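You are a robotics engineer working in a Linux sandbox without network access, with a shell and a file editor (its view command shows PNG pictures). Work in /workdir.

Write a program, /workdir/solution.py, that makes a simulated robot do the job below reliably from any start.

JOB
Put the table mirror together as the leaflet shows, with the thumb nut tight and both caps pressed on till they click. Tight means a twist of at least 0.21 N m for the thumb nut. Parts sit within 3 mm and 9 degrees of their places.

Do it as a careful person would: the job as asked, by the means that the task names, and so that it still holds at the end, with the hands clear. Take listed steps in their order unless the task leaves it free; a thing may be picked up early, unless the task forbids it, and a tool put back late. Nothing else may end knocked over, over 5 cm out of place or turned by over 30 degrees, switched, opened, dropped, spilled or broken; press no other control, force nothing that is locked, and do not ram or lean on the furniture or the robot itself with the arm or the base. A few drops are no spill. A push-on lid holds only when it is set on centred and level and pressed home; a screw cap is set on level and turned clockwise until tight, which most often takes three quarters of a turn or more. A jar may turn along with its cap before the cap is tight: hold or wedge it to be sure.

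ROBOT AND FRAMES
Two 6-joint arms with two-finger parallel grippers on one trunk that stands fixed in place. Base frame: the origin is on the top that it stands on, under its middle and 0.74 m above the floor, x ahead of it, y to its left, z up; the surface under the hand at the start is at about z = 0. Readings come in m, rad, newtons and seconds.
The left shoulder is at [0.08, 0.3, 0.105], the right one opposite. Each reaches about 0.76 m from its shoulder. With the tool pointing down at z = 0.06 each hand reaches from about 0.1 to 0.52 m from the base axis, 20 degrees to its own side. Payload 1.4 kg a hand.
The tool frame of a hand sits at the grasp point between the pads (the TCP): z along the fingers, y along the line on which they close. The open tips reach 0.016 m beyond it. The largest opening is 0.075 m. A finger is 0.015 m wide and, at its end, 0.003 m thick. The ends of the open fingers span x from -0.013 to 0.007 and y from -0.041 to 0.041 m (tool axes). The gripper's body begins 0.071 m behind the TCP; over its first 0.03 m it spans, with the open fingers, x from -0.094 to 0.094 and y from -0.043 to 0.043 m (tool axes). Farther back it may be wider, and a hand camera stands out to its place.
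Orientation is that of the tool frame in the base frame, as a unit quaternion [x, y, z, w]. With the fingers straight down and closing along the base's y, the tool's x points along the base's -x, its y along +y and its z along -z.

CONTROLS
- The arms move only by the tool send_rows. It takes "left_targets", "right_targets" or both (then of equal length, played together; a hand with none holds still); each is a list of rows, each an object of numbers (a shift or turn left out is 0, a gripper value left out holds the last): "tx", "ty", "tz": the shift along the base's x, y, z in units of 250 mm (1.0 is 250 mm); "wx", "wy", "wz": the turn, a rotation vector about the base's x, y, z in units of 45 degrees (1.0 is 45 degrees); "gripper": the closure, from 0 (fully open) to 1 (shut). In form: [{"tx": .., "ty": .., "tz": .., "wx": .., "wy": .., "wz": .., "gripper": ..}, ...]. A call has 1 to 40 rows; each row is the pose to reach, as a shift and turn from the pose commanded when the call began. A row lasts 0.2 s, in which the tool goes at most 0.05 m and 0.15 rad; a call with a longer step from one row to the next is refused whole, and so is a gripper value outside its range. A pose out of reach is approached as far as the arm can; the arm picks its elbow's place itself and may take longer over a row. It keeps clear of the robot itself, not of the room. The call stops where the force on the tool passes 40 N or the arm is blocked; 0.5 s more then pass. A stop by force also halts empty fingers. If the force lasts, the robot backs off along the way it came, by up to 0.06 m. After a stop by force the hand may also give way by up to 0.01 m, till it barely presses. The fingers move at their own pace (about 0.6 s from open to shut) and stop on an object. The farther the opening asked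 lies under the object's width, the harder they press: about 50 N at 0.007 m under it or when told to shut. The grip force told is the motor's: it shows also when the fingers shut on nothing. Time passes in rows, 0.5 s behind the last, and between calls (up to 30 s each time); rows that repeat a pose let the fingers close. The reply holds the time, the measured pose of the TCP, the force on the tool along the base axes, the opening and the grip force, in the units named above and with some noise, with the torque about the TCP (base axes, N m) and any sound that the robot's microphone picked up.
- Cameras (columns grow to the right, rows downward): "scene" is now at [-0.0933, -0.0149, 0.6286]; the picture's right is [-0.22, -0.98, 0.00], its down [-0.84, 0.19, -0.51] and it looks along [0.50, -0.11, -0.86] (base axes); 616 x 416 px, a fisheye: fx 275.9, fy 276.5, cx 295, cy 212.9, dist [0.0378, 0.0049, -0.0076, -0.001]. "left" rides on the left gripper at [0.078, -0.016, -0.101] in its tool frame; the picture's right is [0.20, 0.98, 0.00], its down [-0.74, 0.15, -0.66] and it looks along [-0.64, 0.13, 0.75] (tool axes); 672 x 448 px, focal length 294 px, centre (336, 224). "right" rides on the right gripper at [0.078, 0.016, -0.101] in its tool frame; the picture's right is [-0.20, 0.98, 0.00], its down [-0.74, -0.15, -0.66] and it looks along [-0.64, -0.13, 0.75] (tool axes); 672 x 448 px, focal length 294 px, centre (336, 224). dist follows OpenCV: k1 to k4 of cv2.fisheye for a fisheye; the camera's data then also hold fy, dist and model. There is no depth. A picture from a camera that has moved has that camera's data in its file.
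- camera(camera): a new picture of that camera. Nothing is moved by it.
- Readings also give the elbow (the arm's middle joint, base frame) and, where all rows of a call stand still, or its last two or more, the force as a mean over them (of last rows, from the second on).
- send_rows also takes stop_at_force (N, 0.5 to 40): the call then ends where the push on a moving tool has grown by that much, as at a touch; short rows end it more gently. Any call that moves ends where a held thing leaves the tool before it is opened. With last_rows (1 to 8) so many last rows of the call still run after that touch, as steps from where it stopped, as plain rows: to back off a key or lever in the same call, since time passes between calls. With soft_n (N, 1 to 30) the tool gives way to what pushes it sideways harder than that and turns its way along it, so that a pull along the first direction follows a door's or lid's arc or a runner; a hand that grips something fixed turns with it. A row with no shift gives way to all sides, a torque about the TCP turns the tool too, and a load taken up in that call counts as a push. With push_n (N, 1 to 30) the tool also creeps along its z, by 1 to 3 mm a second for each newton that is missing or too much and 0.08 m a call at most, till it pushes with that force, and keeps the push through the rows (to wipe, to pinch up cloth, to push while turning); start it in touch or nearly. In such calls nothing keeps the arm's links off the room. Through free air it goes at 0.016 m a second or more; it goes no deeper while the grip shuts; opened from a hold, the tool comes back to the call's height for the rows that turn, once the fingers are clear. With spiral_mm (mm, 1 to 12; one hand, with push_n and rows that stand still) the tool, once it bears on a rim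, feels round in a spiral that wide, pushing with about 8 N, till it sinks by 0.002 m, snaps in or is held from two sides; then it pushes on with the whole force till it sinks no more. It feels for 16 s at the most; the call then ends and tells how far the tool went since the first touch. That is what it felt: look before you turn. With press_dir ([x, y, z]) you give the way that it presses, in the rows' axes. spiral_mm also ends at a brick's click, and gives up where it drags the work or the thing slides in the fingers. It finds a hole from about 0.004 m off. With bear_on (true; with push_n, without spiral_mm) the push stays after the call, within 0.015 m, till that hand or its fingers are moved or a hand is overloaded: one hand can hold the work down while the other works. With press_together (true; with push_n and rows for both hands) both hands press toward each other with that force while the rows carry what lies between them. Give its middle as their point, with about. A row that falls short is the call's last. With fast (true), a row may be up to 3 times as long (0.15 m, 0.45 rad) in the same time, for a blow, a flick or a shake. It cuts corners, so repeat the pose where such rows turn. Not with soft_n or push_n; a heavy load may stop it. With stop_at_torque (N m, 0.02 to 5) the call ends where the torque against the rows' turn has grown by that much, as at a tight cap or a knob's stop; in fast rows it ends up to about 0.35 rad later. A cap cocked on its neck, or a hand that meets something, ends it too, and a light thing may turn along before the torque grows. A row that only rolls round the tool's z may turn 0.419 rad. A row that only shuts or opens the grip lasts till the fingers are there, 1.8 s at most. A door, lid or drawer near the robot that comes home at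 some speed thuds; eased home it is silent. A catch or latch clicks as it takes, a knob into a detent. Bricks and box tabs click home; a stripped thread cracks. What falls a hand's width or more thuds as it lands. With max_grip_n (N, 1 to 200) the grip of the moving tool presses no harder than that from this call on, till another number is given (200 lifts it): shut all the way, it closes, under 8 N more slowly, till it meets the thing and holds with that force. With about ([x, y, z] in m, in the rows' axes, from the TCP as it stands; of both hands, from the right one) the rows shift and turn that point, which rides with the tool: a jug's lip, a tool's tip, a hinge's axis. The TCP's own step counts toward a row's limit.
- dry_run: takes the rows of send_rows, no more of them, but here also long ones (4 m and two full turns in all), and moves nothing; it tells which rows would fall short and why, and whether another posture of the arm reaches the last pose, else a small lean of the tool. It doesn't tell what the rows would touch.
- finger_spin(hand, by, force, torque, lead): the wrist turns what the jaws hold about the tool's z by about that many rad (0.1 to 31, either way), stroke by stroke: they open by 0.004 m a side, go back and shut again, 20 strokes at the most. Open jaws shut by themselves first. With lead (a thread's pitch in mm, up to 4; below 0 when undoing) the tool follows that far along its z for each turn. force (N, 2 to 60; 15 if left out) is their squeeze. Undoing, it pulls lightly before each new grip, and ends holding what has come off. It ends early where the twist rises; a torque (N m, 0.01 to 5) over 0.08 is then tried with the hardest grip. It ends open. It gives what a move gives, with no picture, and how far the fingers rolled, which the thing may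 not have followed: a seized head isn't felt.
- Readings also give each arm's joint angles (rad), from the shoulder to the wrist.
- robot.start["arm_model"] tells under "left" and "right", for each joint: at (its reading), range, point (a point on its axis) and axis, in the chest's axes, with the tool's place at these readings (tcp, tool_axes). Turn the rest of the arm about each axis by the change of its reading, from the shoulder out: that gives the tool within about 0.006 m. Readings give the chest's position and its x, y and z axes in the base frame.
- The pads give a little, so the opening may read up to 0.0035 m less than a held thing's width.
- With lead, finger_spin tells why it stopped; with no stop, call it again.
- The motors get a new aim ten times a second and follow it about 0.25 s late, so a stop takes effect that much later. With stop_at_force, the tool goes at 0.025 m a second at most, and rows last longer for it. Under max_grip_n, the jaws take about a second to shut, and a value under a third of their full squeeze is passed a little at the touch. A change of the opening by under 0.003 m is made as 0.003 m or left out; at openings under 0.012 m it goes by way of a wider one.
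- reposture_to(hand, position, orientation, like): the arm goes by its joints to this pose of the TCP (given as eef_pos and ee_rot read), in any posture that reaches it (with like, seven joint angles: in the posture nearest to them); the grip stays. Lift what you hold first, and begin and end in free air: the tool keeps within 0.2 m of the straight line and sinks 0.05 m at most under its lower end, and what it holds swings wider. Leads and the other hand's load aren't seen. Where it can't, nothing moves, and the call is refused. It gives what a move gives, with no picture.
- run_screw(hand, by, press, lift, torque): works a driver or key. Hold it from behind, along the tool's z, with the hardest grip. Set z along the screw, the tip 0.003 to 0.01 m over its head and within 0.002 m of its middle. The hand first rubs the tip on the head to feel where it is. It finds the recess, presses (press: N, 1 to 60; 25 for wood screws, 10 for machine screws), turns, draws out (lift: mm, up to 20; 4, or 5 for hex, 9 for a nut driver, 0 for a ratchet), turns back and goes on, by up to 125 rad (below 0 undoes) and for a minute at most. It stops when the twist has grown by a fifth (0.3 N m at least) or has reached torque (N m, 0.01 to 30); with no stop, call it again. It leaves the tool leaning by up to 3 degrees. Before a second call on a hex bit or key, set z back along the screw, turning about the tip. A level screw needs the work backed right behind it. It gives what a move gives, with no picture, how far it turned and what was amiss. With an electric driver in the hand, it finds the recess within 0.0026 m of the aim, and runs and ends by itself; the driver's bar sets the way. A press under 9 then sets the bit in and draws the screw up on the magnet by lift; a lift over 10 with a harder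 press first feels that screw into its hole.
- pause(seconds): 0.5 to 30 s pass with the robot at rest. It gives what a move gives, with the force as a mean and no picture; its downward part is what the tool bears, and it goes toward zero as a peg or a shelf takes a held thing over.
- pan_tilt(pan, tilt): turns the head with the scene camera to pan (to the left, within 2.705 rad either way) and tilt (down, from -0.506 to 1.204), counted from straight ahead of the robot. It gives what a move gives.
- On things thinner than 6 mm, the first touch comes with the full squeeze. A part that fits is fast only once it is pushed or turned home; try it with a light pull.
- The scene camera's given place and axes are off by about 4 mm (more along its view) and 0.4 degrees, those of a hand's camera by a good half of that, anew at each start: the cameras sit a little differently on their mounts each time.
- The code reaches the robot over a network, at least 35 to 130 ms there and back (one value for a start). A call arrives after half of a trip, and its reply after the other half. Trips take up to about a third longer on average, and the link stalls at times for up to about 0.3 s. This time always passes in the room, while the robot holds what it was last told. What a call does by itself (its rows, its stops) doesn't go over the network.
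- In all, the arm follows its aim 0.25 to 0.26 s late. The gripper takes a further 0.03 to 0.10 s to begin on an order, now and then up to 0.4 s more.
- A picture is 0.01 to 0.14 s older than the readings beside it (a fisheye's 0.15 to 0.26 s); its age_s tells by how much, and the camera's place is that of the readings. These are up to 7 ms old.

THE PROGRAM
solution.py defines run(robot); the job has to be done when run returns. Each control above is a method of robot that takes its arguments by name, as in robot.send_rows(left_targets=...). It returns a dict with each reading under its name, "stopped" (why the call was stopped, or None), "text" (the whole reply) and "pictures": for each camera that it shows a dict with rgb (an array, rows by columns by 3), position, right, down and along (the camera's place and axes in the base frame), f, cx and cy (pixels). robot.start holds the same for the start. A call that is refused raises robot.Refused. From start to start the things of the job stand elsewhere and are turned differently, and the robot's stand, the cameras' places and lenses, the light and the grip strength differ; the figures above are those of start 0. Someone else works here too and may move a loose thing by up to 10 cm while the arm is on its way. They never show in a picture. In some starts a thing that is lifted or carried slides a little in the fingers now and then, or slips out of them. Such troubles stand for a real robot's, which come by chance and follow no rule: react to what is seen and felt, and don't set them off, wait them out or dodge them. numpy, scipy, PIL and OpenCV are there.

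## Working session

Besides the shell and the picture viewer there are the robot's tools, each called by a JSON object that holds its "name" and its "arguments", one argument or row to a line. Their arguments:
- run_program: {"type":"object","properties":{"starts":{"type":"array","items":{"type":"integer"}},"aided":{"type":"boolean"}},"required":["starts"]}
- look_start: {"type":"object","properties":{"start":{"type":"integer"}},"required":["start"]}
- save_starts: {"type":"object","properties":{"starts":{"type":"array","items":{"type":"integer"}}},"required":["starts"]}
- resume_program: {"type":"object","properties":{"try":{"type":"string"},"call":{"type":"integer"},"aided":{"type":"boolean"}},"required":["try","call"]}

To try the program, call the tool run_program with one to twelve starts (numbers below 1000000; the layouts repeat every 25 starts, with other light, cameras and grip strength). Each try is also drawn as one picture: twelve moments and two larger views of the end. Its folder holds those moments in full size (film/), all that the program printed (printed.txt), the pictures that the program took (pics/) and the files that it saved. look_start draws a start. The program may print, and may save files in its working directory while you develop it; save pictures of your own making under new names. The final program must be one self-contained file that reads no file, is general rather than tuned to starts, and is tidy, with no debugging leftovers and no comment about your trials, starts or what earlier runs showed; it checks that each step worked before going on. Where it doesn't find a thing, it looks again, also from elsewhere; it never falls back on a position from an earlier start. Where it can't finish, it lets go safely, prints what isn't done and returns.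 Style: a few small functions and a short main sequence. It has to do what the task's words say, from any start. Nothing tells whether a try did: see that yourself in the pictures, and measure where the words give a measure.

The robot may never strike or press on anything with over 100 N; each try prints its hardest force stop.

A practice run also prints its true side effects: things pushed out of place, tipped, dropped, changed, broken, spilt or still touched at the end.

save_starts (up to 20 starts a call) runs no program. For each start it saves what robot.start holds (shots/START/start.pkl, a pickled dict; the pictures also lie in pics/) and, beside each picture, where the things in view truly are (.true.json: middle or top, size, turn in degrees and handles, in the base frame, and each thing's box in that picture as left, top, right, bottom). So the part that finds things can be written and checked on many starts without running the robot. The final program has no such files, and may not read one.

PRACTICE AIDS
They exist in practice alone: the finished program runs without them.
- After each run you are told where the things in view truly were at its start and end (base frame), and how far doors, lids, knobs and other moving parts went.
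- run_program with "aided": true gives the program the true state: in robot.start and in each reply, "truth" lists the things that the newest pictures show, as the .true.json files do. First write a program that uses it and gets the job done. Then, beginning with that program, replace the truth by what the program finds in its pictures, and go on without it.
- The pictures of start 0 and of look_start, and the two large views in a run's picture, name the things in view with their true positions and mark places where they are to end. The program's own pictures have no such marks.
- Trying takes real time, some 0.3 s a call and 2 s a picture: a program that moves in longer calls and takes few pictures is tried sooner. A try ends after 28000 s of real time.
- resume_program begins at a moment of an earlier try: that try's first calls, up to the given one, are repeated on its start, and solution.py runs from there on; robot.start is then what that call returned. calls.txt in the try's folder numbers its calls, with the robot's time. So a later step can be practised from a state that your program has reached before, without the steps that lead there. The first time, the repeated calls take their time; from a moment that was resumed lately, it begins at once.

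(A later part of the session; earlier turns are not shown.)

```bash
cd /workdir; cat vis0.py cal0.py cal1.py
```

```text
import numpy as np, cv2
from scipy.spatial import ConvexHull
from scipy.spatial.transform import Rotation as Rot
from scipy.ndimage import map_coordinates
def rv(w): return cv2.Rodrigues(np.array(w,float))[0]
def pose(p,R=np.eye(3)):
    T=np.eye(4); T[:3,:3]=R; T[:3,3]=p; return T
def rz(a): return rv([0,0,a])
def ap(T,P): return P@T[:3,:3].T+T[:3,3]
def rect(a,b,z,x=0,y=0): return np.array([[x+a,y+b,z],[x-a,y+b,z],[x-a,y-b,z],[x+a,y-b,z]],float)
def ring(a,z,n=12,b=None,ph=0):
    t=(np.arange(n)+ph)*2*np.pi/n; return np.c_[a*np.cos(t),(b or a)*np.sin(t),np.full(n,z)]
class M:
    def __init__(s): s.E=[]; s.N=[]; s.S=[]; s.tag=[]
    def loop(s,L,tag=0):
        for a,b in zip(L,np.roll(L,-1,0)): s.E.append([a,b]); s.N.append(np.zeros((2,3))); s.tag.append(tag)
    def loft(s,loops,smooth=False,rims=None,solid=True,tag=0):
        L=np.array(loops); 
        n=np.cross(np.roll(L[:-1],-1,1)-L[:-1],L[1:]-L[:-1])
        for k in range(len(L)):
            if rims is None or k in rims: s.loop(L[k],tag)
            elif 0<k<len(L)-1:
                for i in range(L.shape[1]): s.E.append([L[k,i],L[k,(i+1)%L.shape[1]]]); s.N.append([n[k-1,i],n[k,i]]); s.tag.append(tag)
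        for k in range(len(L)-1):
            for i in range(L.shape[1]): s.E.append([L[k,i],L[k+1,i]]); s.N.append([n[k,i-1],n[k,i]] if smooth else np.zeros((2,3))); s.tag.append(tag)
        if solid: s.S.append(L.reshape(-1,3))
    def box(s,a,b,z0,z1,x=0,y=0,**k): s.loft([rect(a,b,z0,x,y),rect(a,b,z1,x,y)],**k)
    def done(s,hull=True):
        s.E=np.array(s.E)*1e-3; s.N=np.array(s.N); s.tag=np.array(s.tag)
        if hull: s.H=[np.unique(ConvexHull(v*1e-3).equations.round(7),axis=0) for v in s.S]
        return s
G=dict(fa=71.5,fb=55,fz0=2,fz1=6,fz2=12,sr=5,sz1=62,sq=3.7,sz2=72,tr=3,sz3=87,
 cr=13,ch=50,ci=5.5,bl=80,bo=11.5,bi=8.5,bw=11,bt=10,bh=32,hq=4,pw=8,ph=102,ps=4,pd=22,
 mr=67.5,mt=6,mi=61,mp=87,mq=3.5,mz=3.5,nr=15,nh=15,ni=3,kw=11.5,kh=13,kt=8,kH=18,
 rl=55,rw=20,rt=8,ro=12,rh=28,rx=33,ql=100,qw=20,qt=8,qx=80,qa=6,qb=9,qh=88,qs=4.5)
def build(name,g,hull=True):
    m=M(); g=type('G',(),g)
    if name=='foot':
        m.loft([ring(g.fa*k,z,48,g.fb*k) for k,z in ((0.985,0),(1,g.fz0),(0.985,g.fz1),(0.6,0.7*g.fz2+0.3*g.fz1),(0.1,g.fz2))],True,rims=[0])
        m.loft([ring(g.sr,g.fz2,16),ring(g.sr,g.sz1,16)],True); m.box(g.sq,g.sq,g.sz1,g.sz2)
        m.loft([ring(g.tr,g.sz2,12),ring(g.tr,g.sz3-1,12),ring(g.tr-1,g.sz3,12)],True,rims=[])
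    if name=='column': m.loft([ring(g.cr,0),ring(g.cr,g.ch)],True); m.loop(ring(g.ci,g.ch))
    if name=='nut': m.loft([ring(g.nr,0),ring(g.nr,g.nh)],True); m.loop(ring(g.ni,g.nh))
    if name=='cap': m.loft([rect(g.kw,g.kw,0),rect(g.kw,g.kw,g.kh),rect(g.kt,g.kt,g.kH)])
    if name=='crossbar':
        m.box(g.bl-g.bo,g.bw,0,g.bt); m.loop(rect(g.hq,g.hq,g.bt))
        for x in (-g.bl,g.bl): m.box(g.bo,g.bo,0,g.bh,x); m.loop(rect(g.bi,g.bi,g.bh,x))
    if name=='post':
        z=g.ph-g.pd; o=np.array([(g.pw,0),(g.pw,g.ph),(g.ps,g.ph),(g.ps,z),(-g.ps,z),(-g.ps,g.ph),(-g.pw,g.ph),(-g.pw,0)])
        m.loft([np.c_[np.full(8,x),o] for x in (-g.pw,g.pw)],solid=False)
        m.S+=[np.r_[rect(g.pw,g.pw,0),rect(g.pw,g.pw,z)]]+[np.r_[rect(g.pw,(g.pw-g.ps)/2,0,0,y),rect(g.pw,(g.pw-g.ps)/2,g.ph,0,y)] for y in ((g.pw+g.ps)/2,-(g.pw+g.ps)/2)]
    if name=='mirror':
        r=lambda a,y: ring(a,y,48)[:,[0,2,1]]
        m.loft([r(g.mr-1,-g.mt),r(g.mr,1-g.mt),r(g.mr,g.mt-1),r(g.mr-1,g.mt)],True,rims=[]); m.loop(r(g.mi,g.mt)); m.loop(r(g.mi,-g.mt))
        for x in (-1,1): m.box((g.mp-g.mr)/2,g.mq,-g.mz,g.mz,x*(g.mp+g.mr)/2)
    if name=='holder':
        m.box(g.rl,g.rw,0,g.rt)
        for x in (-g.rx,g.rx): m.box(g.ro,g.ro,g.rt,g.rh,x)
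    if name=='rack':
        m.box(g.ql,g.qw,0,g.qt)
        for x in (-g.qx,g.qx): m.box(g.qa,g.qb,g.qt,g.qh,x)
    return m.done(hull)
def cam_T(pic): return pose(pic['position'],Rot.from_matrix(np.c_[pic['right'],pic['down'],pic['along']]).as_matrix())
def proj(pic,Pc):
    z=np.maximum(Pc[...,2:],1e-3); return Pc[...,:2]/z*pic['f']+[pic['cx']-0.5,pic['cy']-0.5]
def hidden(H,eye,P,eps=2e-4):
    a=H[:,:3]@eye+H[:,3]+eps; b=P@H[:,:3].T+H[:,3]+eps
    with np.errstate(all='ignore'): t=a/(a-b)
    t0=np.where((a>0)&(b<=0),t,0).max(1); t1=np.where((a<=0)&(b>0),t,1).min(1)
    return (t0<t1)&~((a>0)&(b>0)).any(1)
def samples(pic,Tc,objs,k,sp=4):
    m,T=objs[k]; C=np.linalg.inv(Tc)@T; eye=np.linalg.inv(C)[:3,3]
    f=np.einsum('eij,ej->ei',m.N,eye-m.E[:,0]); ok=f[:,0]*f[:,1]<=0
    Ec=ap(C,m.E); uv=proj(pic,Ec); ln=np.linalg.norm(uv[:,1]-uv[:,0],axis=1)
    ok&=(Ec[:,:,2]>0.03).all(1)&(ln>1.5)
    n=np.where(ok,np.clip(np.round(ln/sp),1,150),0).astype(int); e=np.repeat(np.arange(len(n)),n)
    t=(np.arange(len(e))-np.repeat(np.cumsum(n)-n,n)+0.5)/n[e]
    P=m.E[e,0]+t[:,None]*(m.E[e,1]-m.E[e,0]); u=proj(pic,ap(C,P)); d=(uv[e,1]-uv[e,0])/ln[e,None]
    h,w=pic['rgb'].shape[:2]; keep=(u>4).all(1)&(u<[w-5,h-5]).all(1)
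    for m2,T2 in objs:
        X=np.linalg.inv(T2)@T; P2=ap(X,P); e2=ap(X,eye)
        for H in m2.H:
            if keep.any(): keep[keep]&=~hidden(H,e2,P2[keep])
    if 'mask' in pic: keep[keep]&=~pic['mask'][u[keep,1].round().astype(int),u[keep,0].round().astype(int)]
    return e[keep],t[keep],u[keep],np.c_[-d[keep,1],d[keep,0]]
def prep(pic):
    if 'gx' in pic: return
    im=cv2.GaussianBlur(np.log(pic['rgb'].astype(np.float32)+25),(0,0),0.6) if 0 else cv2.GaussianBlur(pic['rgb'].astype(np.float32),(0,0),0.6)
    pic['gx']=cv2.Sobel(im,cv2.CV_32F,1,0)/8; pic['gy']=cv2.Sobel(im,cv2.CV_32F,0,1)/8
def grad(pic,U,n):
    mx=U[...,0].astype(np.float32); my=U[...,1].astype(np.float32)
    gx=cv2.remap(pic['gx'],mx,my,cv2.INTER_CUBIC); gy=cv2.remap(pic['gy'],mx,my,cv2.INTER_CUBIC)
    a=np.linalg.norm(gx*n[:,0,None,None]+gy*n[:,1,None,None],axis=-1); b=np.linalg.norm(gx*n[:,1,None,None]-gy*n[:,0,None,None],axis=-1)
    return a,b
def search(pic,u,n,r):
    s=np.arange(-r-0.5,r+0.51,0.5); a,b=grad(pic,u[:,None]+s[None,:,None]*n[:,None],n)
    pk=(a[:,1:-1]>a[:,:-2])&(a[:,1:-1]>=a[:,2:])&(a[:,1:-1]>3)&(b[:,1:-1]<0.5*a[:,1:-1])
    sc=pk*np.sqrt(a[:,1:-1])*np.exp(-0.5*(s[1:-1]/(0.6*r))**2); i=sc.argmax(1)+1; k=np.arange(len(u))
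    l,c,rr=a[k,i-1],a[k,i],a[k,i+1]; off=s[i]+0.25*(l-rr)/np.minimum(l-2*c+rr,-1e-6)
    return off,(sc.max(1)>0)*np.minimum(c/10,1)
def draw(pic,Tc,objs,sc=2,crop=None):
    im=cv2.resize(pic['rgb'],None,fx=sc,fy=sc,interpolation=cv2.INTER_CUBIC)
    for k in range(len(objs)):
        for u in samples(pic,Tc,objs,k,2)[2]: cv2.circle(im,tuple(int(x) for x in ((u+0.5)*sc-0.5).round()),0 if sc<3 else 1,(0,255,0),-1)
    return im
def truth_objs(truth):
    out=[]; posts=[]
    for t in truth:
        n=t['name'].split()[-1]; c=np.array(t['centre'],float)
        if n=='leaflet': continue
        R=rz(np.radians(t['yaw']))
        if n!='mirror': c[2]=0.008 if n=='post' else 0
        else: c[2]=0.0805; out.append(('rack',pose([c[0],c[1],0],R)))
        if n=='post': posts.append(c); Rp=R
        out.append((n,pose(c,R)))
    if len(posts)==2: out.append(('holder',pose([*np.mean(posts,0)[:2],0],Rp)))
    return out
from ba0 import *
from kin import Kin
_,names,Ts,g=pickle.load(open('ba0.pkl','rb'))
g.update(fa=71.3,fb=55,fz0=7.2,fz1=9.2,fz2=15.7,sz1=64.5,sz2=74.5,sz3=87,tr=2.9,hq=3.8,bi=8.6,bh=31.5,bt=9.5,bw=11.5,bo=11.5,ph=102)
objs=[(build(n,g),T) for n,T in zip(names,Ts)]
def coarse(pic,Tc):
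    S=[samples(pic,Tc,objs,k,6) for k in range(len(objs))]; u=np.vstack([s[2] for s in S]); n=np.vstack([s[3] for s in S])
    if len(u)<30: return Tc
    im=cv2.GaussianBlur(pic['rgb'].astype(np.float32),(0,0),1.5); gx=cv2.Sobel(im,cv2.CV_32F,1,0)/8; gy=cv2.Sobel(im,cv2.CV_32F,0,1)/8
    d=np.stack(np.meshgrid(np.arange(-32,33,2),np.arange(-32,33,2)),-1).reshape(-1,2)
    a,b=grad(dict(gx=gx,gy=gy),u[:,None]+d[None],n); s=np.clip(a-b,0,6).sum(0); d=d[s.argmax()]
    return Tc@pose([0,0,0],rv([d[1]/330,-d[0]/330,0]))
def fitcam(pic,Tc,radii=(10,8,6,4,4,3,2,2)):
    prep(pic); x=np.zeros(6); sig=np.array([8e-3]*3+[0.04]*3)
    for r in radii:
        H=np.diag(sig**-2.); b=-x/sig**2; allr=[]
        for k,(m,T) in enumerate(objs):
            e,t,u,n=samples(pic,Tc,objs,k)
            if len(e)<8: continue
            off,w=search(pic,u,n,r); s=max(0.4,r/5); w=w/(1+(off/s)**2)/s**2*0.3; allr+=list(np.where(w>0,np.abs(off),9))
            Pc=ap(np.linalg.inv(Tc)@T,m.E[e,0]+t[:,None]*(m.E[e,1]-m.E[e,0]))
            a=np.c_[n,-(n*Pc[:,:2]).sum(1)/Pc[:,2]]*pic['f']/Pc[:,2:]; J=np.c_[-a,-np.cross(Pc,a)]
            H+=J.T@(J*w[:,None]); b+=J.T@(w*off)
        d=np.linalg.solve(H,b); x+=d; Tc=bump(Tc,d)
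    return Tc,H,np.mean(np.array(allr)<0.6) if allr else 0,len(allr)
if __name__=='__main__':
  out={}
  for run in ('009_start30','009_start55','009_start80'):
    L=pickle.load(open(f'runs/{run}/log.pkl','rb')); mk=static_masks(L); D=[]
    for l in L:
        pic=l['pic']; pic['mask']=mk[l['side']]; T0=cam_T(pic); Tc,H,fr,n=fitcam(pic,coarse(pic,T0))
        D.append(dict(side=l['side'],q=l['q'],qc=l['qc'],T0=T0,Tc=Tc,H=H,fr=fr,n=n,p=l['p'],R=l['R'])); pic.clear()
    out[run]=D; print(run,np.sort([round(d['fr']*100) for d in D]))
    for side in ('left','right'):
        e=np.array([np.r_[(d['Tc']-d['T0'])[:3,3]*1e3,np.degrees(Rot.from_matrix(d['Tc'][:3,:3]@d['T0'][:3,:3].T).as_rotvec())] for d in D if d['side']==side and d['fr']>0.45])
        print(side,len(e),e.mean(0),e.std(0))
  pickle.dump(out,open('cal0.pkl','wb'))
import pickle
from vis0 import *
from kin import Kin
from scipy.optimize import least_squares
np.set_printoptions(precision=1,suppress=True,linewidth=170)
out=pickle.load(open('cal0.pkl','rb')); st=pickle.load(open('shots/5/start.pkl','rb'))
def log6(T): return np.r_[T[:3,3],Rot.from_matrix(T[:3,:3]).as_rotvec()]
def torque(K,q):
    p,R,J,P=K.fk(q,True); ax=J[3:].T
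    coms=[((P[1]+P[2])/2,1.5,1),((P[2]+P[3])/2,1.0,2),(P[3],0.45,3),(P[4]*0.5+P[5]*0.5,0.4,4),(p+R@[-0.035,0,-0.09],0.7,5)]
    t=np.zeros(6)
    for c,m,last in coms:
        for j in range(last+1): t[j]+=ax[j]@np.cross(c-P[j],[0,0,-9.81*m])
    return t
if __name__=='__main__':
 for run,DD in out.items():
  for side in ('left','right'):
    K=Kin(st,side); D=[d for d in DD if d['side']==side and d['fr']>0.58]
    A=[];y=[];W=[]
    for d in D:
        p,R,J,P=K.fk(d['q'],True); T0=d['T0']; Rc=T0[:3,:3]; c=T0[:3,3]
        Jc=np.vstack([Rc.T@np.cross(J[3:].T,c-P).T,Rc.T@J[3:]]); tq=torque(K,d['q']); lag=d['qc']-d['q']
        Jb=np.block([[Rc.T,Rc.T@np.cross(np.eye(3),c-P[0]).T],[np.zeros((3,3)),Rc.T]])
        A.append(np.c_[Jc,np.eye(6),Jc*tq,Jc*np.tanh(lag/0.003),Jc*np.tanh(tq/0.1),Jb,Jc*np.sin(d['q']),Jc*np.cos(d['q'])]); y.append(log6(np.linalg.inv(T0)@d['Tc']))
        W.append(np.linalg.cholesky(np.linalg.inv(np.linalg.inv(d['H'])*2+np.diag([3e-4]*3+[1e-3]*3)**2)).T); d['Rc']=Rc
    A=np.array(A);y=np.array(y);W=np.array(W)
    for nm,sel in (('off+he',[0,1]),('+comp',[0,1,2]),('+comp+lag',[0,1,2,3]),('+comp+gsign',[0,1,2,4]),('+base',[0,1,2,3,4,5]),('all',range(8))):
        ix=np.concatenate([6*s+np.arange(6) for s in sel]); sig=np.r_[[0.03]*6,[2e-3]*3+[4e-3]*3,[0.02]*6,[0.01]*12,[3e-3]*3+[0.01]*3,[0.01]*12][ix]; w=np.ones(len(D))
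        for it in range(6):
            B=(W@A[:,:,ix]*w[:,None,None]).reshape(-1,len(ix)); z=(np.einsum('nij,nj->ni',W,y)*w[:,None]).ravel()
            x=np.linalg.solve(B.T@B+np.diag(sig**-2),B.T@z); r=y-A[:,:,ix]@x; chi=np.linalg.norm(np.einsum('nij,nj->ni',W,r),axis=1); w=1/np.sqrt(1+(chi/np.median(chi)/1.5)**4)
        rb=np.array([np.r_[d['Rc']@a[:3],d['Rc']@a[3:]] for d,a in zip(D,r)])
        if run[-2:]=='30' or nm=='+base':
          print(run[-2:],side,nm,'chi',np.median(chi).round(2),'res',np.median(np.abs(rb),0)*1.48e3)
          if nm in('+base',): print(x.reshape(-1,6)*1e3)
```

View /workdir/start0/pics/000_scene.png

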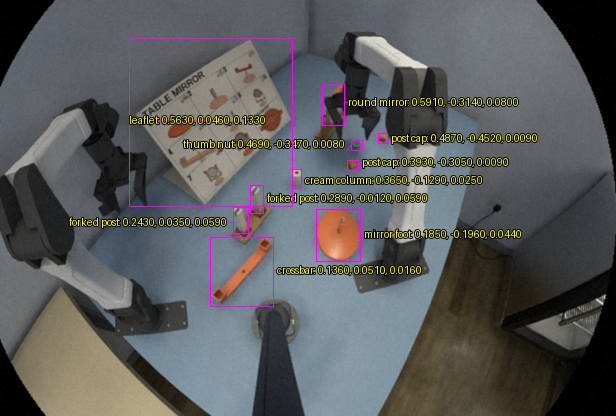

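```bash
cd /workdir; cat dump.py sheet.py ov.py; timeout 60 python dump.py | head -60; ls runs runs/007_start5 runs/007_start5/pics | head -90; python -c "
import pickle
s=pickle.load(open('shots/0/start.pkl','rb'))
print([ (k,type(v).__name__) for k,v in s.items()]); print(s['arm_model']['left']); print({k:v for k,v in s['pictures']['scene'].items() if k!='rgb'}); print({k:v for k,v in s['pictures']['left'].items() if k!='rgb'})"; cat shots/0/pics/*scene*.true.json | head -c 2500
```

```text
import json,sys,pickle
for s in range(25):
    try: d=json.load(open(f'shots/{s}/pics/000_scene.true.json'))
    except: continue
    p=pickle.load(open(f'shots/{s}/start.pkl','rb'))
    print(s,'L',p['left_eef_pos'],'R',p['right_eef_pos'],p['head pan, tilt'],p['pictures']['scene']['position'],p['pictures']['scene']['f'],p['pictures']['left']['f'],p['pictures']['right']['f'])
    print('   '+' | '.join(f"{t['name'].split()[-1]} {t['centre'][0]:.2f},{t['centre'][1]:.2f} {t['yaw']:.0f}" for t in d['things']))
import pickle,sys
from PIL import Image,ImageDraw
L=pickle.load(open(f'runs/{sys.argv[1]}/log.pkl','rb'))
idx=eval(sys.argv[2]); crop=eval(sys.argv[3]) if len(sys.argv)>3 else (0,0,672,448); sc=float(sys.argv[4]) if len(sys.argv)>4 else 1
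w,h=int((crop[2]-crop[0])*sc),int((crop[3]-crop[1])*sc); nc=max(1,min(len(idx),1700//w))
im=Image.new('RGB',(w*nc,h*((len(idx)-1)//nc+1)))
for k,i in enumerate(idx):
    a=Image.fromarray(L[i]['pic']['rgb']).crop(crop).resize((w,h),Image.BICUBIC).rotate(180); ImageDraw.Draw(a).text((3,3),f"{i} {L[i]['name']}",fill='yellow')
    im.paste(a,(w*(k%nc),h*(k//nc)))
im.save('/tmp/a.png')
import pickle
from vis0 import *
from PIL import Image
def crops(L,Tc,objs,items,out='/tmp/a.png',S=400,nc=4):
    tiles=[]
    for i,k,P,half in items:
        pic=L[i]['pic']; u=proj(pic,ap(np.linalg.inv(Tc[i])@objs[k][1],np.array(P)*1e-3)); sc=S/(2*half)
        A=np.array([[-sc,0,S/2+sc*u[0]],[0,-sc,S/2+sc*u[1]]]); im=cv2.warpAffine(pic['rgb'],A,(S,S),flags=cv2.INTER_CUBIC)
        for kk in range(len(objs)):
            for v in samples(pic,Tc[i],objs,kk,1.6)[2]:
                x,y=(A@[*v,1]).round().astype(int); cv2.rectangle(im,(x,y),(x+1,y+1),(0,255,0),-1)
        tiles.append(im)
    while len(tiles)%nc: tiles.append(tiles[0]*0)
    Image.fromarray(np.vstack([np.hstack(tiles[j:j+nc]) for j in range(0,len(tiles),nc)])).save(out)
if __name__=='__main__':
    L=pickle.load(open('runs/007_start5/log.pkl','rb')); Tc,names,Ts,g=pickle.load(open('ba0.pkl','rb'))
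    objs=[(build(n,g),T) for n,T in zip(names,Ts)]
    crops(L,Tc,objs,[(12,0,[0,0,70],25),(11,0,[0,0,70],25),(12,0,[0,0,10],100),(14,0,[-50,30,10],70),(20,2,[80,0,20],45),(20,2,[0,0,10],25),(16,3,[0,0,90],30),(19,4,[0,0,90],30),(3,6,[77,0,0],25),(1,6,[-77,0,0],25),(9,6,[-77,0,0],30),(16,10,[-33,0,20],40)])
0 L [0.3066, 0.2951, 0.1261] R [0.3987, -0.2946, 0.1221] [-0.222, 1.03] [-0.0933 -0.0149  0.6286] 275.9 293.7 293.7
   foot 0.18,-0.20 -16 | column 0.36,-0.13 -31 | crossbar 0.14,0.05 -50 | post 0.24,0.04 -45 | post 0.29,-0.01 -45 | mirror 0.59,-0.31 -45 | nut 0.47,-0.35 -103 | cap 0.49,-0.45 -33 | cap 0.39,-0.30 -77 | leaflet 0.56,0.05 -47
1 L [0.3063, 0.2947, 0.1202] R [0.3976, -0.2949, 0.1214] [0.096, 1.045] [-0.0929  0.0064  0.6276] 275.9 293.7 293.7
   foot 0.29,-0.17 -162 | column 0.11,0.03 3 | crossbar 0.34,0.06 -43 | post 0.17,0.10 -45 | post 0.22,0.06 -45 | mirror 0.52,-0.24 -45 | nut 0.24,-0.05 114 | cap 0.13,-0.18 119 | cap 0.47,-0.10 -129 | leaflet 0.56,0.03 -46
2 L [0.3027, 0.2947, 0.1436] R [0.3972, -0.2942, 0.1224] [-0.447, 0.892] [-0.0908 -0.0332  0.6387] 275.9 293.7 293.7
   foot 0.43,-0.30 -106 | column 0.24,-0.04 159 | crossbar 0.22,0.22 149 | post 0.24,0.10 -45 | post 0.29,0.06 -45 | mirror 0.59,-0.24 -45 | nut 0.34,-0.18 -111 | cap 0.37,-0.07 -74 | cap 0.54,-0.10 49 | leaflet 0.58,0.09 -42
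3 L [0.3058, 0.2955, 0.1396] R [0.3959, -0.2948, 0.1275] [-0.14, 1.176] [-0.1024 -0.0081  0.6194] 275.9 293.7 293.7
   foot 0.34,-0.09 178 | column 0.25,-0.16 121 | crossbar 0.08,-0.09 -117 | post 0.17,0.10 -45 | post 0.22,0.06 -45 | mirror 0.52,-0.24 -45 | nut 0.52,-0.14 -158 | cap 0.27,-0.22 152 | cap 0.31,-0.26 76 | leaflet 0.57,0.02 -51
4 L [0.3057, 0.2946, 0.1186] R [0.3058, -0.2949, 0.1249] [0.321, 0.911] [-0.0882  0.0239  0.6373] 275.9 293.7 293.7
   foot 0.23,-0.11 78 | column 0.34,-0.10 134 | crossbar 0.21,0.22 -30 | post 0.40,0.25 -90 | post 0.40,0.19 -90 | mirror 0.40,-0.24 -90 | nut 0.34,-0.35 -13 | cap 0.23,0.00 -173 | cap 0.41,0.11 -20 | leaflet 0.61,-0.10 -84
5 L [0.3992, 0.2947, 0.1258] R [0.3064, -0.2954, 0.1248] [-0.031, 1.145] [-0.0996 -0.0019  0.6213] 275.9 293.7 293.7
   foot 0.32,0.07 157 | column 0.46,0.03 91 | crossbar 0.21,0.38 160 | post 0.39,0.25 -90 | post 0.40,0.19 -90 | mirror 0.40,-0.24 -90 | nut 0.35,-0.07 11 | cap 0.32,-0.13 -134 | cap 0.19,0.12 -33 | leaflet 0.64,0.03 -92
6 L [0.3976, 0.2941, 0.1142] R [0.398, -0.2948, 0.1223] [0.099, 0.976] [-0.0885  0.0072  0.6325] 275.9 293.7 293.7
   foot 0.36,-0.22 103 | column 0.12,0.07 -166 | crossbar 0.36,-0.01 47 | post 0.24,0.10 -45 | post 0.29,0.06 -45 | mirror 0.59,-0.24 -45 | nut 0.16,-0.12 -104 | cap 0.50,-0.14 -48 | leaflet 0.63,0.04 -49
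7 L [0.3973, 0.2945, 0.1149] R [0.3879, -0.2197, 0.1224] [-0.389, 1.127] [-0.1029 -0.0235  0.6222] 275.9 293.7 293.7
   foot 0.40,-0.09 121 | column 0.26,-0.18 -90 | crossbar 0.26,0.27 -93 | post 0.40,0.15 -90 | post 0.40,0.09 -90 | mirror 0.40,-0.34 -90 | nut 0.27,-0.36 -44 | cap 0.25,-0.01 -54 | leaflet 0.61,-0.10 -88
8 L [0.3972, 0.2944, 0.1143] R [0.3876, -0.2193, 0.122] [0.209, 0.778] [-0.0793  0.0172  0.6478] 275.9 293.7 293.7
   foot 0.34,-0.06 -169 | column 0.23,-0.29 -72 | crossbar 0.16,0.10 -100 | post 0.40,0.15 -90 | post 0.40,0.09 -90 | mirror 0.40,-0.34 -90 | nut 0.30,-0.32 47 | cap 0.46,-0.03 -143 | cap 0.32,-0.23 -97 | leaflet 0.62,-0.09 -88
9 L [0.3059, 0.2948, 0.1154] R [0.3059, -0.2952, 0.1263] [-0.014, 1.199] [-0.1036 -0.0008  0.6181] 275.9 293.7 293.7
   foot 0.25,-0.12 123 | column 0.10,0.02 -8 | crossbar 0.30,0.39 28 | post 0.40,0.25 -90 | post 0.40,0.19 -90 | mirror 0.40,-0.24 -90 | nut 0.35,0.01 11 | cap 0.23,-0.31 48 | leaflet 0.61,0.02 -92
10 L [0.3976, 0.2948, 0.1132] R [0.3971, -0.295, 0.1213] [-0.454, 1.201] [-0.1094 -0.0247  0.618 ] 275.9 293.7 293.7
   foot 0.31,-0.09 -35 | column 0.19,0.21 80 | crossbar 0.24,0.30 179 | post 0.35,0.20 -90 | post 0.35,0.14 -90 | mirror 0.35,-0.29 -90 | nut 0.49,-0.29 65 | cap 0.22,-0.33 114 | cap 0.18,0.04 -120 | leaflet 0.54,-0.03 -88
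11 L [0.3997, 0.2938, 0.1242] R [0.3068, -0.295, 0.1247] [-0.246, 1.119] [-0.0996 -0.0153  0.6228] 275.9 293.7 293.7
   foot 0.28,0.09 -1 | column 0.43,0.35 -113 | crossbar 0.14,0.24 -94 | post 0.39,0.25 -90 | post 0.40,0.19 -90 | mirror 0.40,-0.24 -90 | nut 0.37,-0.04 14 | cap 0.44,0.07 123 | cap 0.33,-0.21 -22 | leaflet 0.59,0.02 -93
12 L [0.3062, 0.2951, 0.1178] R [0.3978, -0.2948, 0.1218] [-0.665, 1.171] [-0.114  -0.0361  0.6197] 275.9 293.7 293.7
   foot 0.43,-0.32 78 | column 0.12,-0.02 166 | crossbar 0.39,0.06 -62 | post 0.24,0.10 -45 | post 0.29,0.06 -45 | mirror 0.59,-0.24 -45 | nut 0.63,-0.19 -99 | cap 0.46,-0.16 144 | cap 0.31,-0.08 10 | leaflet 0.58,0.10 -45
13 L [0.3059, 0.2946, 0.1258] R [0.3979, -0.2949, 0.1215] [-0.422, 1.187] [-0.107  -0.0238  0.6168] 275.9 293.7 293.7
   foot 0.41,-0.07 -73 | column 0.23,-0.01 54 | crossbar 0.22,-0.18 -12 | post 0.24,0.10 -45 | post 0.29,0.06 -45 | mirror 0.59,-0.24 -45 | nut 0.39,-0.48 69 | cap 0.55,-0.28 -78 | cap 0.51,-0.47 -72 | leaflet 0.56,0.12 -47
14 L [0.3053, 0.2945, 0.1168] R [0.3978, -0.2945, 0.1218] [0.103, 1.201] [-0.1039  0.0057  0.618 ] 275.9 293.7 293.7
   foot 0.38,-0.14 89 | column 0.20,-0.09 -103 | crossbar 0.22,0.03 -36 | post 0.28,0.07 -45 | post 0.33,0.02 -45 | mirror 0.63,-0.28 -45 | nut 0.49,-0.25 161 | cap 0.42,-0.29 -132 | cap 0.72,-0.27 65 | leaflet 0.57,0.10 -47
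15 L [0.3052, 0.2953, 0.1264] R [0.3973, -0.2945, 0.1226] [-0.651, 0.686] [-0.0912 -0.0524  0.6556] 275.9 293.7 293.7
   foot 0.35,-0.19 -124 | column 0.52,-0.12 -30 | crossbar 0.41,0.00 -27 | post 0.24,0.04 -45 | post 0.29,-0.01 -45 | mirror 0.59,-0.31 -45 | nut 0.42,-0.40 79 | cap 0.55,-0.39 -180 | cap 0.31,-0.33 23 | leaflet 0.62,0.01 -45
16 L [0.2988, 0.243, 0.1262] R [0.3986, -0.2948, 0.122] [-0.206, 0.997] [-0.091  -0.0144  0.631 ] 275.9 293.7 293.7
   foot 0.33,-0.22 -54 | column 0.35,-0.10 82 | crossbar 0.16,-0.24 124 | post 0.21,-0.00 -45 | post 0.25,-0.05 -45 | mirror 0.56,-0.35 -45 | cap 0.46,-0.13 -131 | cap 0.40,-0.38 169 | leaflet 0.56,-0.04 -43
17 L [0.3063, 0.295, 0.1194] R [0.398, -0.2947, 0.1221] [0.265, 0.911] [-0.087   0.0198  0.6372] 275.9 293.7 293.7
   foot 0.38,-0.11 -110 | column 0.32,0.13 144 | crossbar 0.07,0.07 -33 | post 0.24,0.10 -45 | post 0.29,0.06 -45 | mirror 0.59,-0.24 -45 | nut 0.56,-0.11 -178 | cap 0.37,-0.29 -93 | cap 0.39,-0.38 -117 | leaflet 0.59,0.09 -43
18 L [0.3875, 0.2193, 0.1303] R [0.3979, -0.2938, 0.1246] [0.442, 0.934] [-0.0928  0.0318  0.6355] 275.9 293.7 293.7
   foot 0.37,0.05 -29 | column 0.21,-0.07 61 | crossbar 0.09,-0.18 177 | post 0.15,0.10 0 | post 0.21,0.10 0 | mirror 0.64,0.10 0 | nut 0.35,-0.13 166 | cap 0.55,-0.03 65 | cap 0.52,0.14 130 | leaflet 0.52,0.32 3
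19 L [0.3063, 0.2941, 0.1347] R [0.3979, -0.2946, 0.125] [0.119, 1.201] [-0.104   0.0066  0.618 ] 275.9 293.7 293.7
   foot 0.35,-0.12 55 | column 0.36,-0.28 -145 | crossbar 0.15,0.08 -35 | post 0.24,0.10 -45 | post 0.29,0.06 -45 | mirror 0.59,-0.24 -45 | nut 0.55,-0.11 52 | cap 0.53,-0.06 132 | cap 0.41,-0.33 85 | leaflet 0.57,0.10 -44
20 L [0.398, 0.294, 0.1138] R [0.3882, -0.2193, 0.1224] [-0.33, 0.956] [-0.0909 -0.0236  0.6338] 275.9 293.7 293.7
   foot 0.17,0.06 -36 | column 0.29,0.16 72 | crossbar 0.52,0.23 -51 | post 0.40,0.15 -90 | post 0.40,0.09 -90 | mirror 0.40,-0.34 -90 | nut 0.43,-0.02 141 | cap 0.33,-0.20 68 | cap 0.14,-0.08 -163 | leaflet 0.60,-0.12 -89
21 L [0.3974, 0.2943, 0.1149] R [0.3887, -0.2197, 0.1224] [-0.18, 0.684] [-0.0749 -0.0155  0.6558] 275.9 293.7 293.7
   foot 0.31,-0.10 140 | column 0.44,-0.03 -140 | crossbar 0.24,0.20 69 | post 0.40,0.15 -90 | post 0.40,0.09 -90 | mirror 0.40,-0.34 -90 | nut 0.45,-0.21 -148 | cap 0.18,-0.06 29 | leaflet 0.62,-0.09 -90
22 L [0.2969, 0.243, 0.1459] R [0.3976, -0.2953, 0.1221] [-0.483, 1.201] [-0.1101 -0.0262  0.6181] 275.9 293.7 293.7
   foot 0.18,-0.15 -178 | column 0.36,-0.15 -38 | crossbar 0.08,0.12 152 | post 0.17,0.04 -45 | post 0.22,-0.01 -45 | mirror 0.52,-0.31 -45 | nut 0.44,-0.32 -172 | cap 0.41,-0.17 -75 | cap 0.39,-0.37 -13 | leaflet 0.54,0.00 -45
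23 L [0.3974, 0.2947, 0.1144] R [0.224, -0.5033, 0.1191] [-0.099, 1.051] [-0.0933 -0.0066  0.6272] 275.9 293.7 293.7
   foot 0.32,-0.06 -5 | column 0.46,-0.20 93 | crossbar 0.39,0.28 -149 | post 0.40,0.15 -90 | post 0.40,0.09 -90 | mirror 0.40,-0.34 -90 | nut 0.23,-0.23 40 | cap 0.35,-0.18 -163 | cap 0.23,-0.44 123
24 L [0.3054, 0.2951, 0.1259] R [0.3979, -0.2955, 0.1222] [-0.504, 1.168] [-0.1086 -0.0284  0.6199] 275.9 293.7 293.7
   foot 0.41,-0.04 -133 | column 0.32,0.14 137 | crossbar 0.22,-0.23 79 | post 0.24,0.10 -45 | post 0.29,0.06 -45 | mirror 0.59,-0.24 -45 | nut 0.46,-0.26 89 | cap 0.30,-0.14 53 | cap 0.38,-0.25 150 | leaflet 0.60,0.09 -44
runs:
002_start1
004_start5
005_start5
006_start30
006_start5
007_start5
008_start30
008_start55
009_start30
009_start55
009_start80

runs/007_start5:
calls.txt
film
film.png
log.pkl
mov.pkl
pics
printed.txt
solution.py

runs/007_start5/pics:
000_left.json
000_left.png
000_right.json
000_right.png
000_scene.json
000_scene.png
004_right.json
004_right.png
007_right.json
007_right.png
009_right.json
009_right.png
012_right.json
012_right.png
017_right.json
017_right.png
019_right.json
019_right.png
022_right.json
022_right.png
024_right.json
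024_right.png
026_right.json
026_right.png
029_right.json
029_right.png
032_right.json
032_right.png
035_right.json
035_right.png
037_right.json
037_right.png
041_right.json
041_right.png
043_right.json
043_right.png
048_left.json
048_left.png
050_left.json
050_left.png
053_left.json
053_left.png
055_left.json
055_left.png
058_left.json
058_left.png
062_left.json
062_left.png
064_left.json
064_left.png
067_left.json
067_left.png
069_left.json
069_left.png
072_left.json
072_left.png
[('stopped', 'NoneType'), ('text', 'str'), ('t', 'float'), ('left_eef_pos', 'list'), ('left_ee_rot', 'list'), ('left_ft_force', 'list'), ('left_moment', 'list'), ('left_grip_width', 'float'), ('left_finger_force', 'float'), ('left_joint angles', 'list'), ('left_elbow', 'list'), ('right_eef_pos', 'list'), ('right_ee_rot', 'list'), ('right_ft_force', 'list'), ('right_moment', 'list'), ('right_grip_width', 'float'), ('right_finger_force', 'float'), ('right_joint angles', 'list'), ('right_elbow', 'list'), ('chest position', 'list'), ('chest axes', 'list'), ('head pan, tilt', 'list'), ('pictures', 'dict'), ('arm_model', 'dict')]
{'at': [0.01082, 0.07557, 0.0, 1.74446, 1.32854, 1.56085, 0.01518], 'range': [[-2.58309, 3.01942], [-1.53589, 2.05949], [0.0, 0.0], [0.03491, 3.05433], [-1.53589, 1.53589], [0.03491, 3.10669], [-2.05949, 2.05949]], 'point': [[0.06, 0.3, -0.0409], [0.08, 0.2998, 0.0], [0.08, 0.2998, 0.0], [0.0999, 0.2995, 0.2633], [0.3522, 0.2968, 0.261], [0.3911, 0.2964, 0.1867], [0.3514, 0.2965, 0.1517]], 'axis': [[0.0, 0.0, -1.0], [0.0108, 0.9999, 0.0], [0.0, 0.0, 0.0], [0.0108, 0.9999, 0.0], [0.0108, 0.9999, 0.0], [0.9999, -0.0108, -0.007], [0.0071, 0.0099, 0.9999]], 'slides': [False, False, False, False, False, False, False], 'tcp': [0.3065, 0.295, 0.021], 'tool_axes': [[-1.0, -0.0044,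 0.0071], [-0.0045, 0.9999, -0.0099], [-0.0071, -0.0099, -0.9999]]}
{'position': array([-0.0933, -0.0149,  0.6286]), 'right': array([-0.2191, -0.9757,  0.    ]), 'down': array([-0.8367,  0.1879, -0.5144]), 'along': array([ 0.5019, -0.1127, -0.8576]), 'f': 275.9, 'cx': 295.0, 'cy': 212.9, 'fy': 276.5, 'dist': array([ 0.0378,  0.0049, -0.0076, -0.001 ]), 'model': 'fisheye', 'age_s': 0.231}
{'position': array([0.2293, 0.2787, 0.2261]), 'right': array([-0.2081,  0.978 , -0.0085]), 'down': array([0.7436, 0.1639, 0.6482]), 'along': array([ 0.6354,  0.1286, -0.7614]), 'f': 293.7, 'cx': 336.0, 'cy': 224.0, 'age_s': 0.021}
{"time_s": 0.0, "things": [{"name": "mirror foot", "centre": [0.185, -0.196, 0.044], "size": [0.143, 0.11, 0.087], "yaw": -16.0, "tilt": 0, "foot_top_z": [0.0, 0.087], "box": [316, 209, 360, 261]}, {"name": "cream column", "centre": [0.365, -0.129, 0.025], "size": [0.026, 0.026, 0.05], "yaw": -31.0, "tilt": 0, "foot_top_z": [0.0, 0.05], "box": [292, 169, 301, 188]}, {"name": "crossbar", "centre": [0.136, 0.051, 0.016], "size": [0.183, 0.023, 0.032], "yaw": -50.0, "tilt": 0, "foot_top_z": [0.0, 0.032], "box": [210, 237, 273, 306]}, {"name": "forked post", "centre": [0.243, 0.035, 0.059], "size": [0.016, 0.016, 0.102], "yaw": -45.0, "tilt": 0, "foot_top_z": [0.008, 0.11], "box": [233, 207, 248, 233]}, {"name": "forked post", "centre": [0.289, -0.012, 0.059], "size": [0.016, 0.016, 0.102], "yaw": -45.0, "tilt": 0, "foot_top_z": [0.008, 0.11], "box": [250, 185, 263, 213]}, {"name": "round mirror", "centre": [0.591, -0.314, 0.08], "size": [0.174, 0.012, 0.135], "yaw": -45.0, "tilt": 0, "foot_top_z": [0.013, 0.148], "box": [322, 84, 344, 125]}, {"name": "thumb nut", "centre": [0.469, -0.347, 0.008], "size": [0.03, 0.03, 0.015], "yaw": -103.0, "tilt": 0, "foot_top_z":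 [0.0, 0.015], "box": [351, 140, 362, 150]}, {"name": "post cap", "centre": [0.487, -0.452, 0.009], "size": [0.023, 0.023, 0.018], "yaw": -33.0, "tilt": 0, "foot_top_z": [0.0, 0.018], "box": [378, 133, 387, 143]}, {"name": "post cap", "centre": [0.393, -0.305, 0.009], "size": [0.023, 0.023, 0.018], "yaw": -77.0, "tilt": 0, "foot_top_z": [0.0, 0.018], "box": [347, 160, 358, 170]}, {"name": "leaflet", "centre": [0.563, 0.046, 0.133], "size": [0.42, 0.193, 0.265], "yaw": -47.0, "tilt": 0, "foot_top_z": [0.0, 0.265], "box": [129, 38, 292, 206]}]}
```

```bash
cd /workdir; timeout 60 python sheet.py 007_start5 "[1,3,6,9,11,12,14,16,20]" "(0,0,672,448)" 0.84; cat runs/007_start5/calls.txt | head -20
```

```text
1 1.3 s send_rows
2 2.6 s send_rows
3 3.6 s send_rows
4 3.8 s camera
5 6.3 s send_rows
6 6.4 s camera
7 10.7 s send_rows
8 10.8 s camera
9 12.9 s send_rows
10 13.1 s camera
11 17.0 s send_rows
12 18.9 s send_rows
13 20.3 s send_rows
14 20.4 s camera
15 22.7 s send_rows
16 22.9 s camera
17 25.4 s send_rows
18 25.6 s camera
19 27.1 s send_rows
20 27.2 s camera
```

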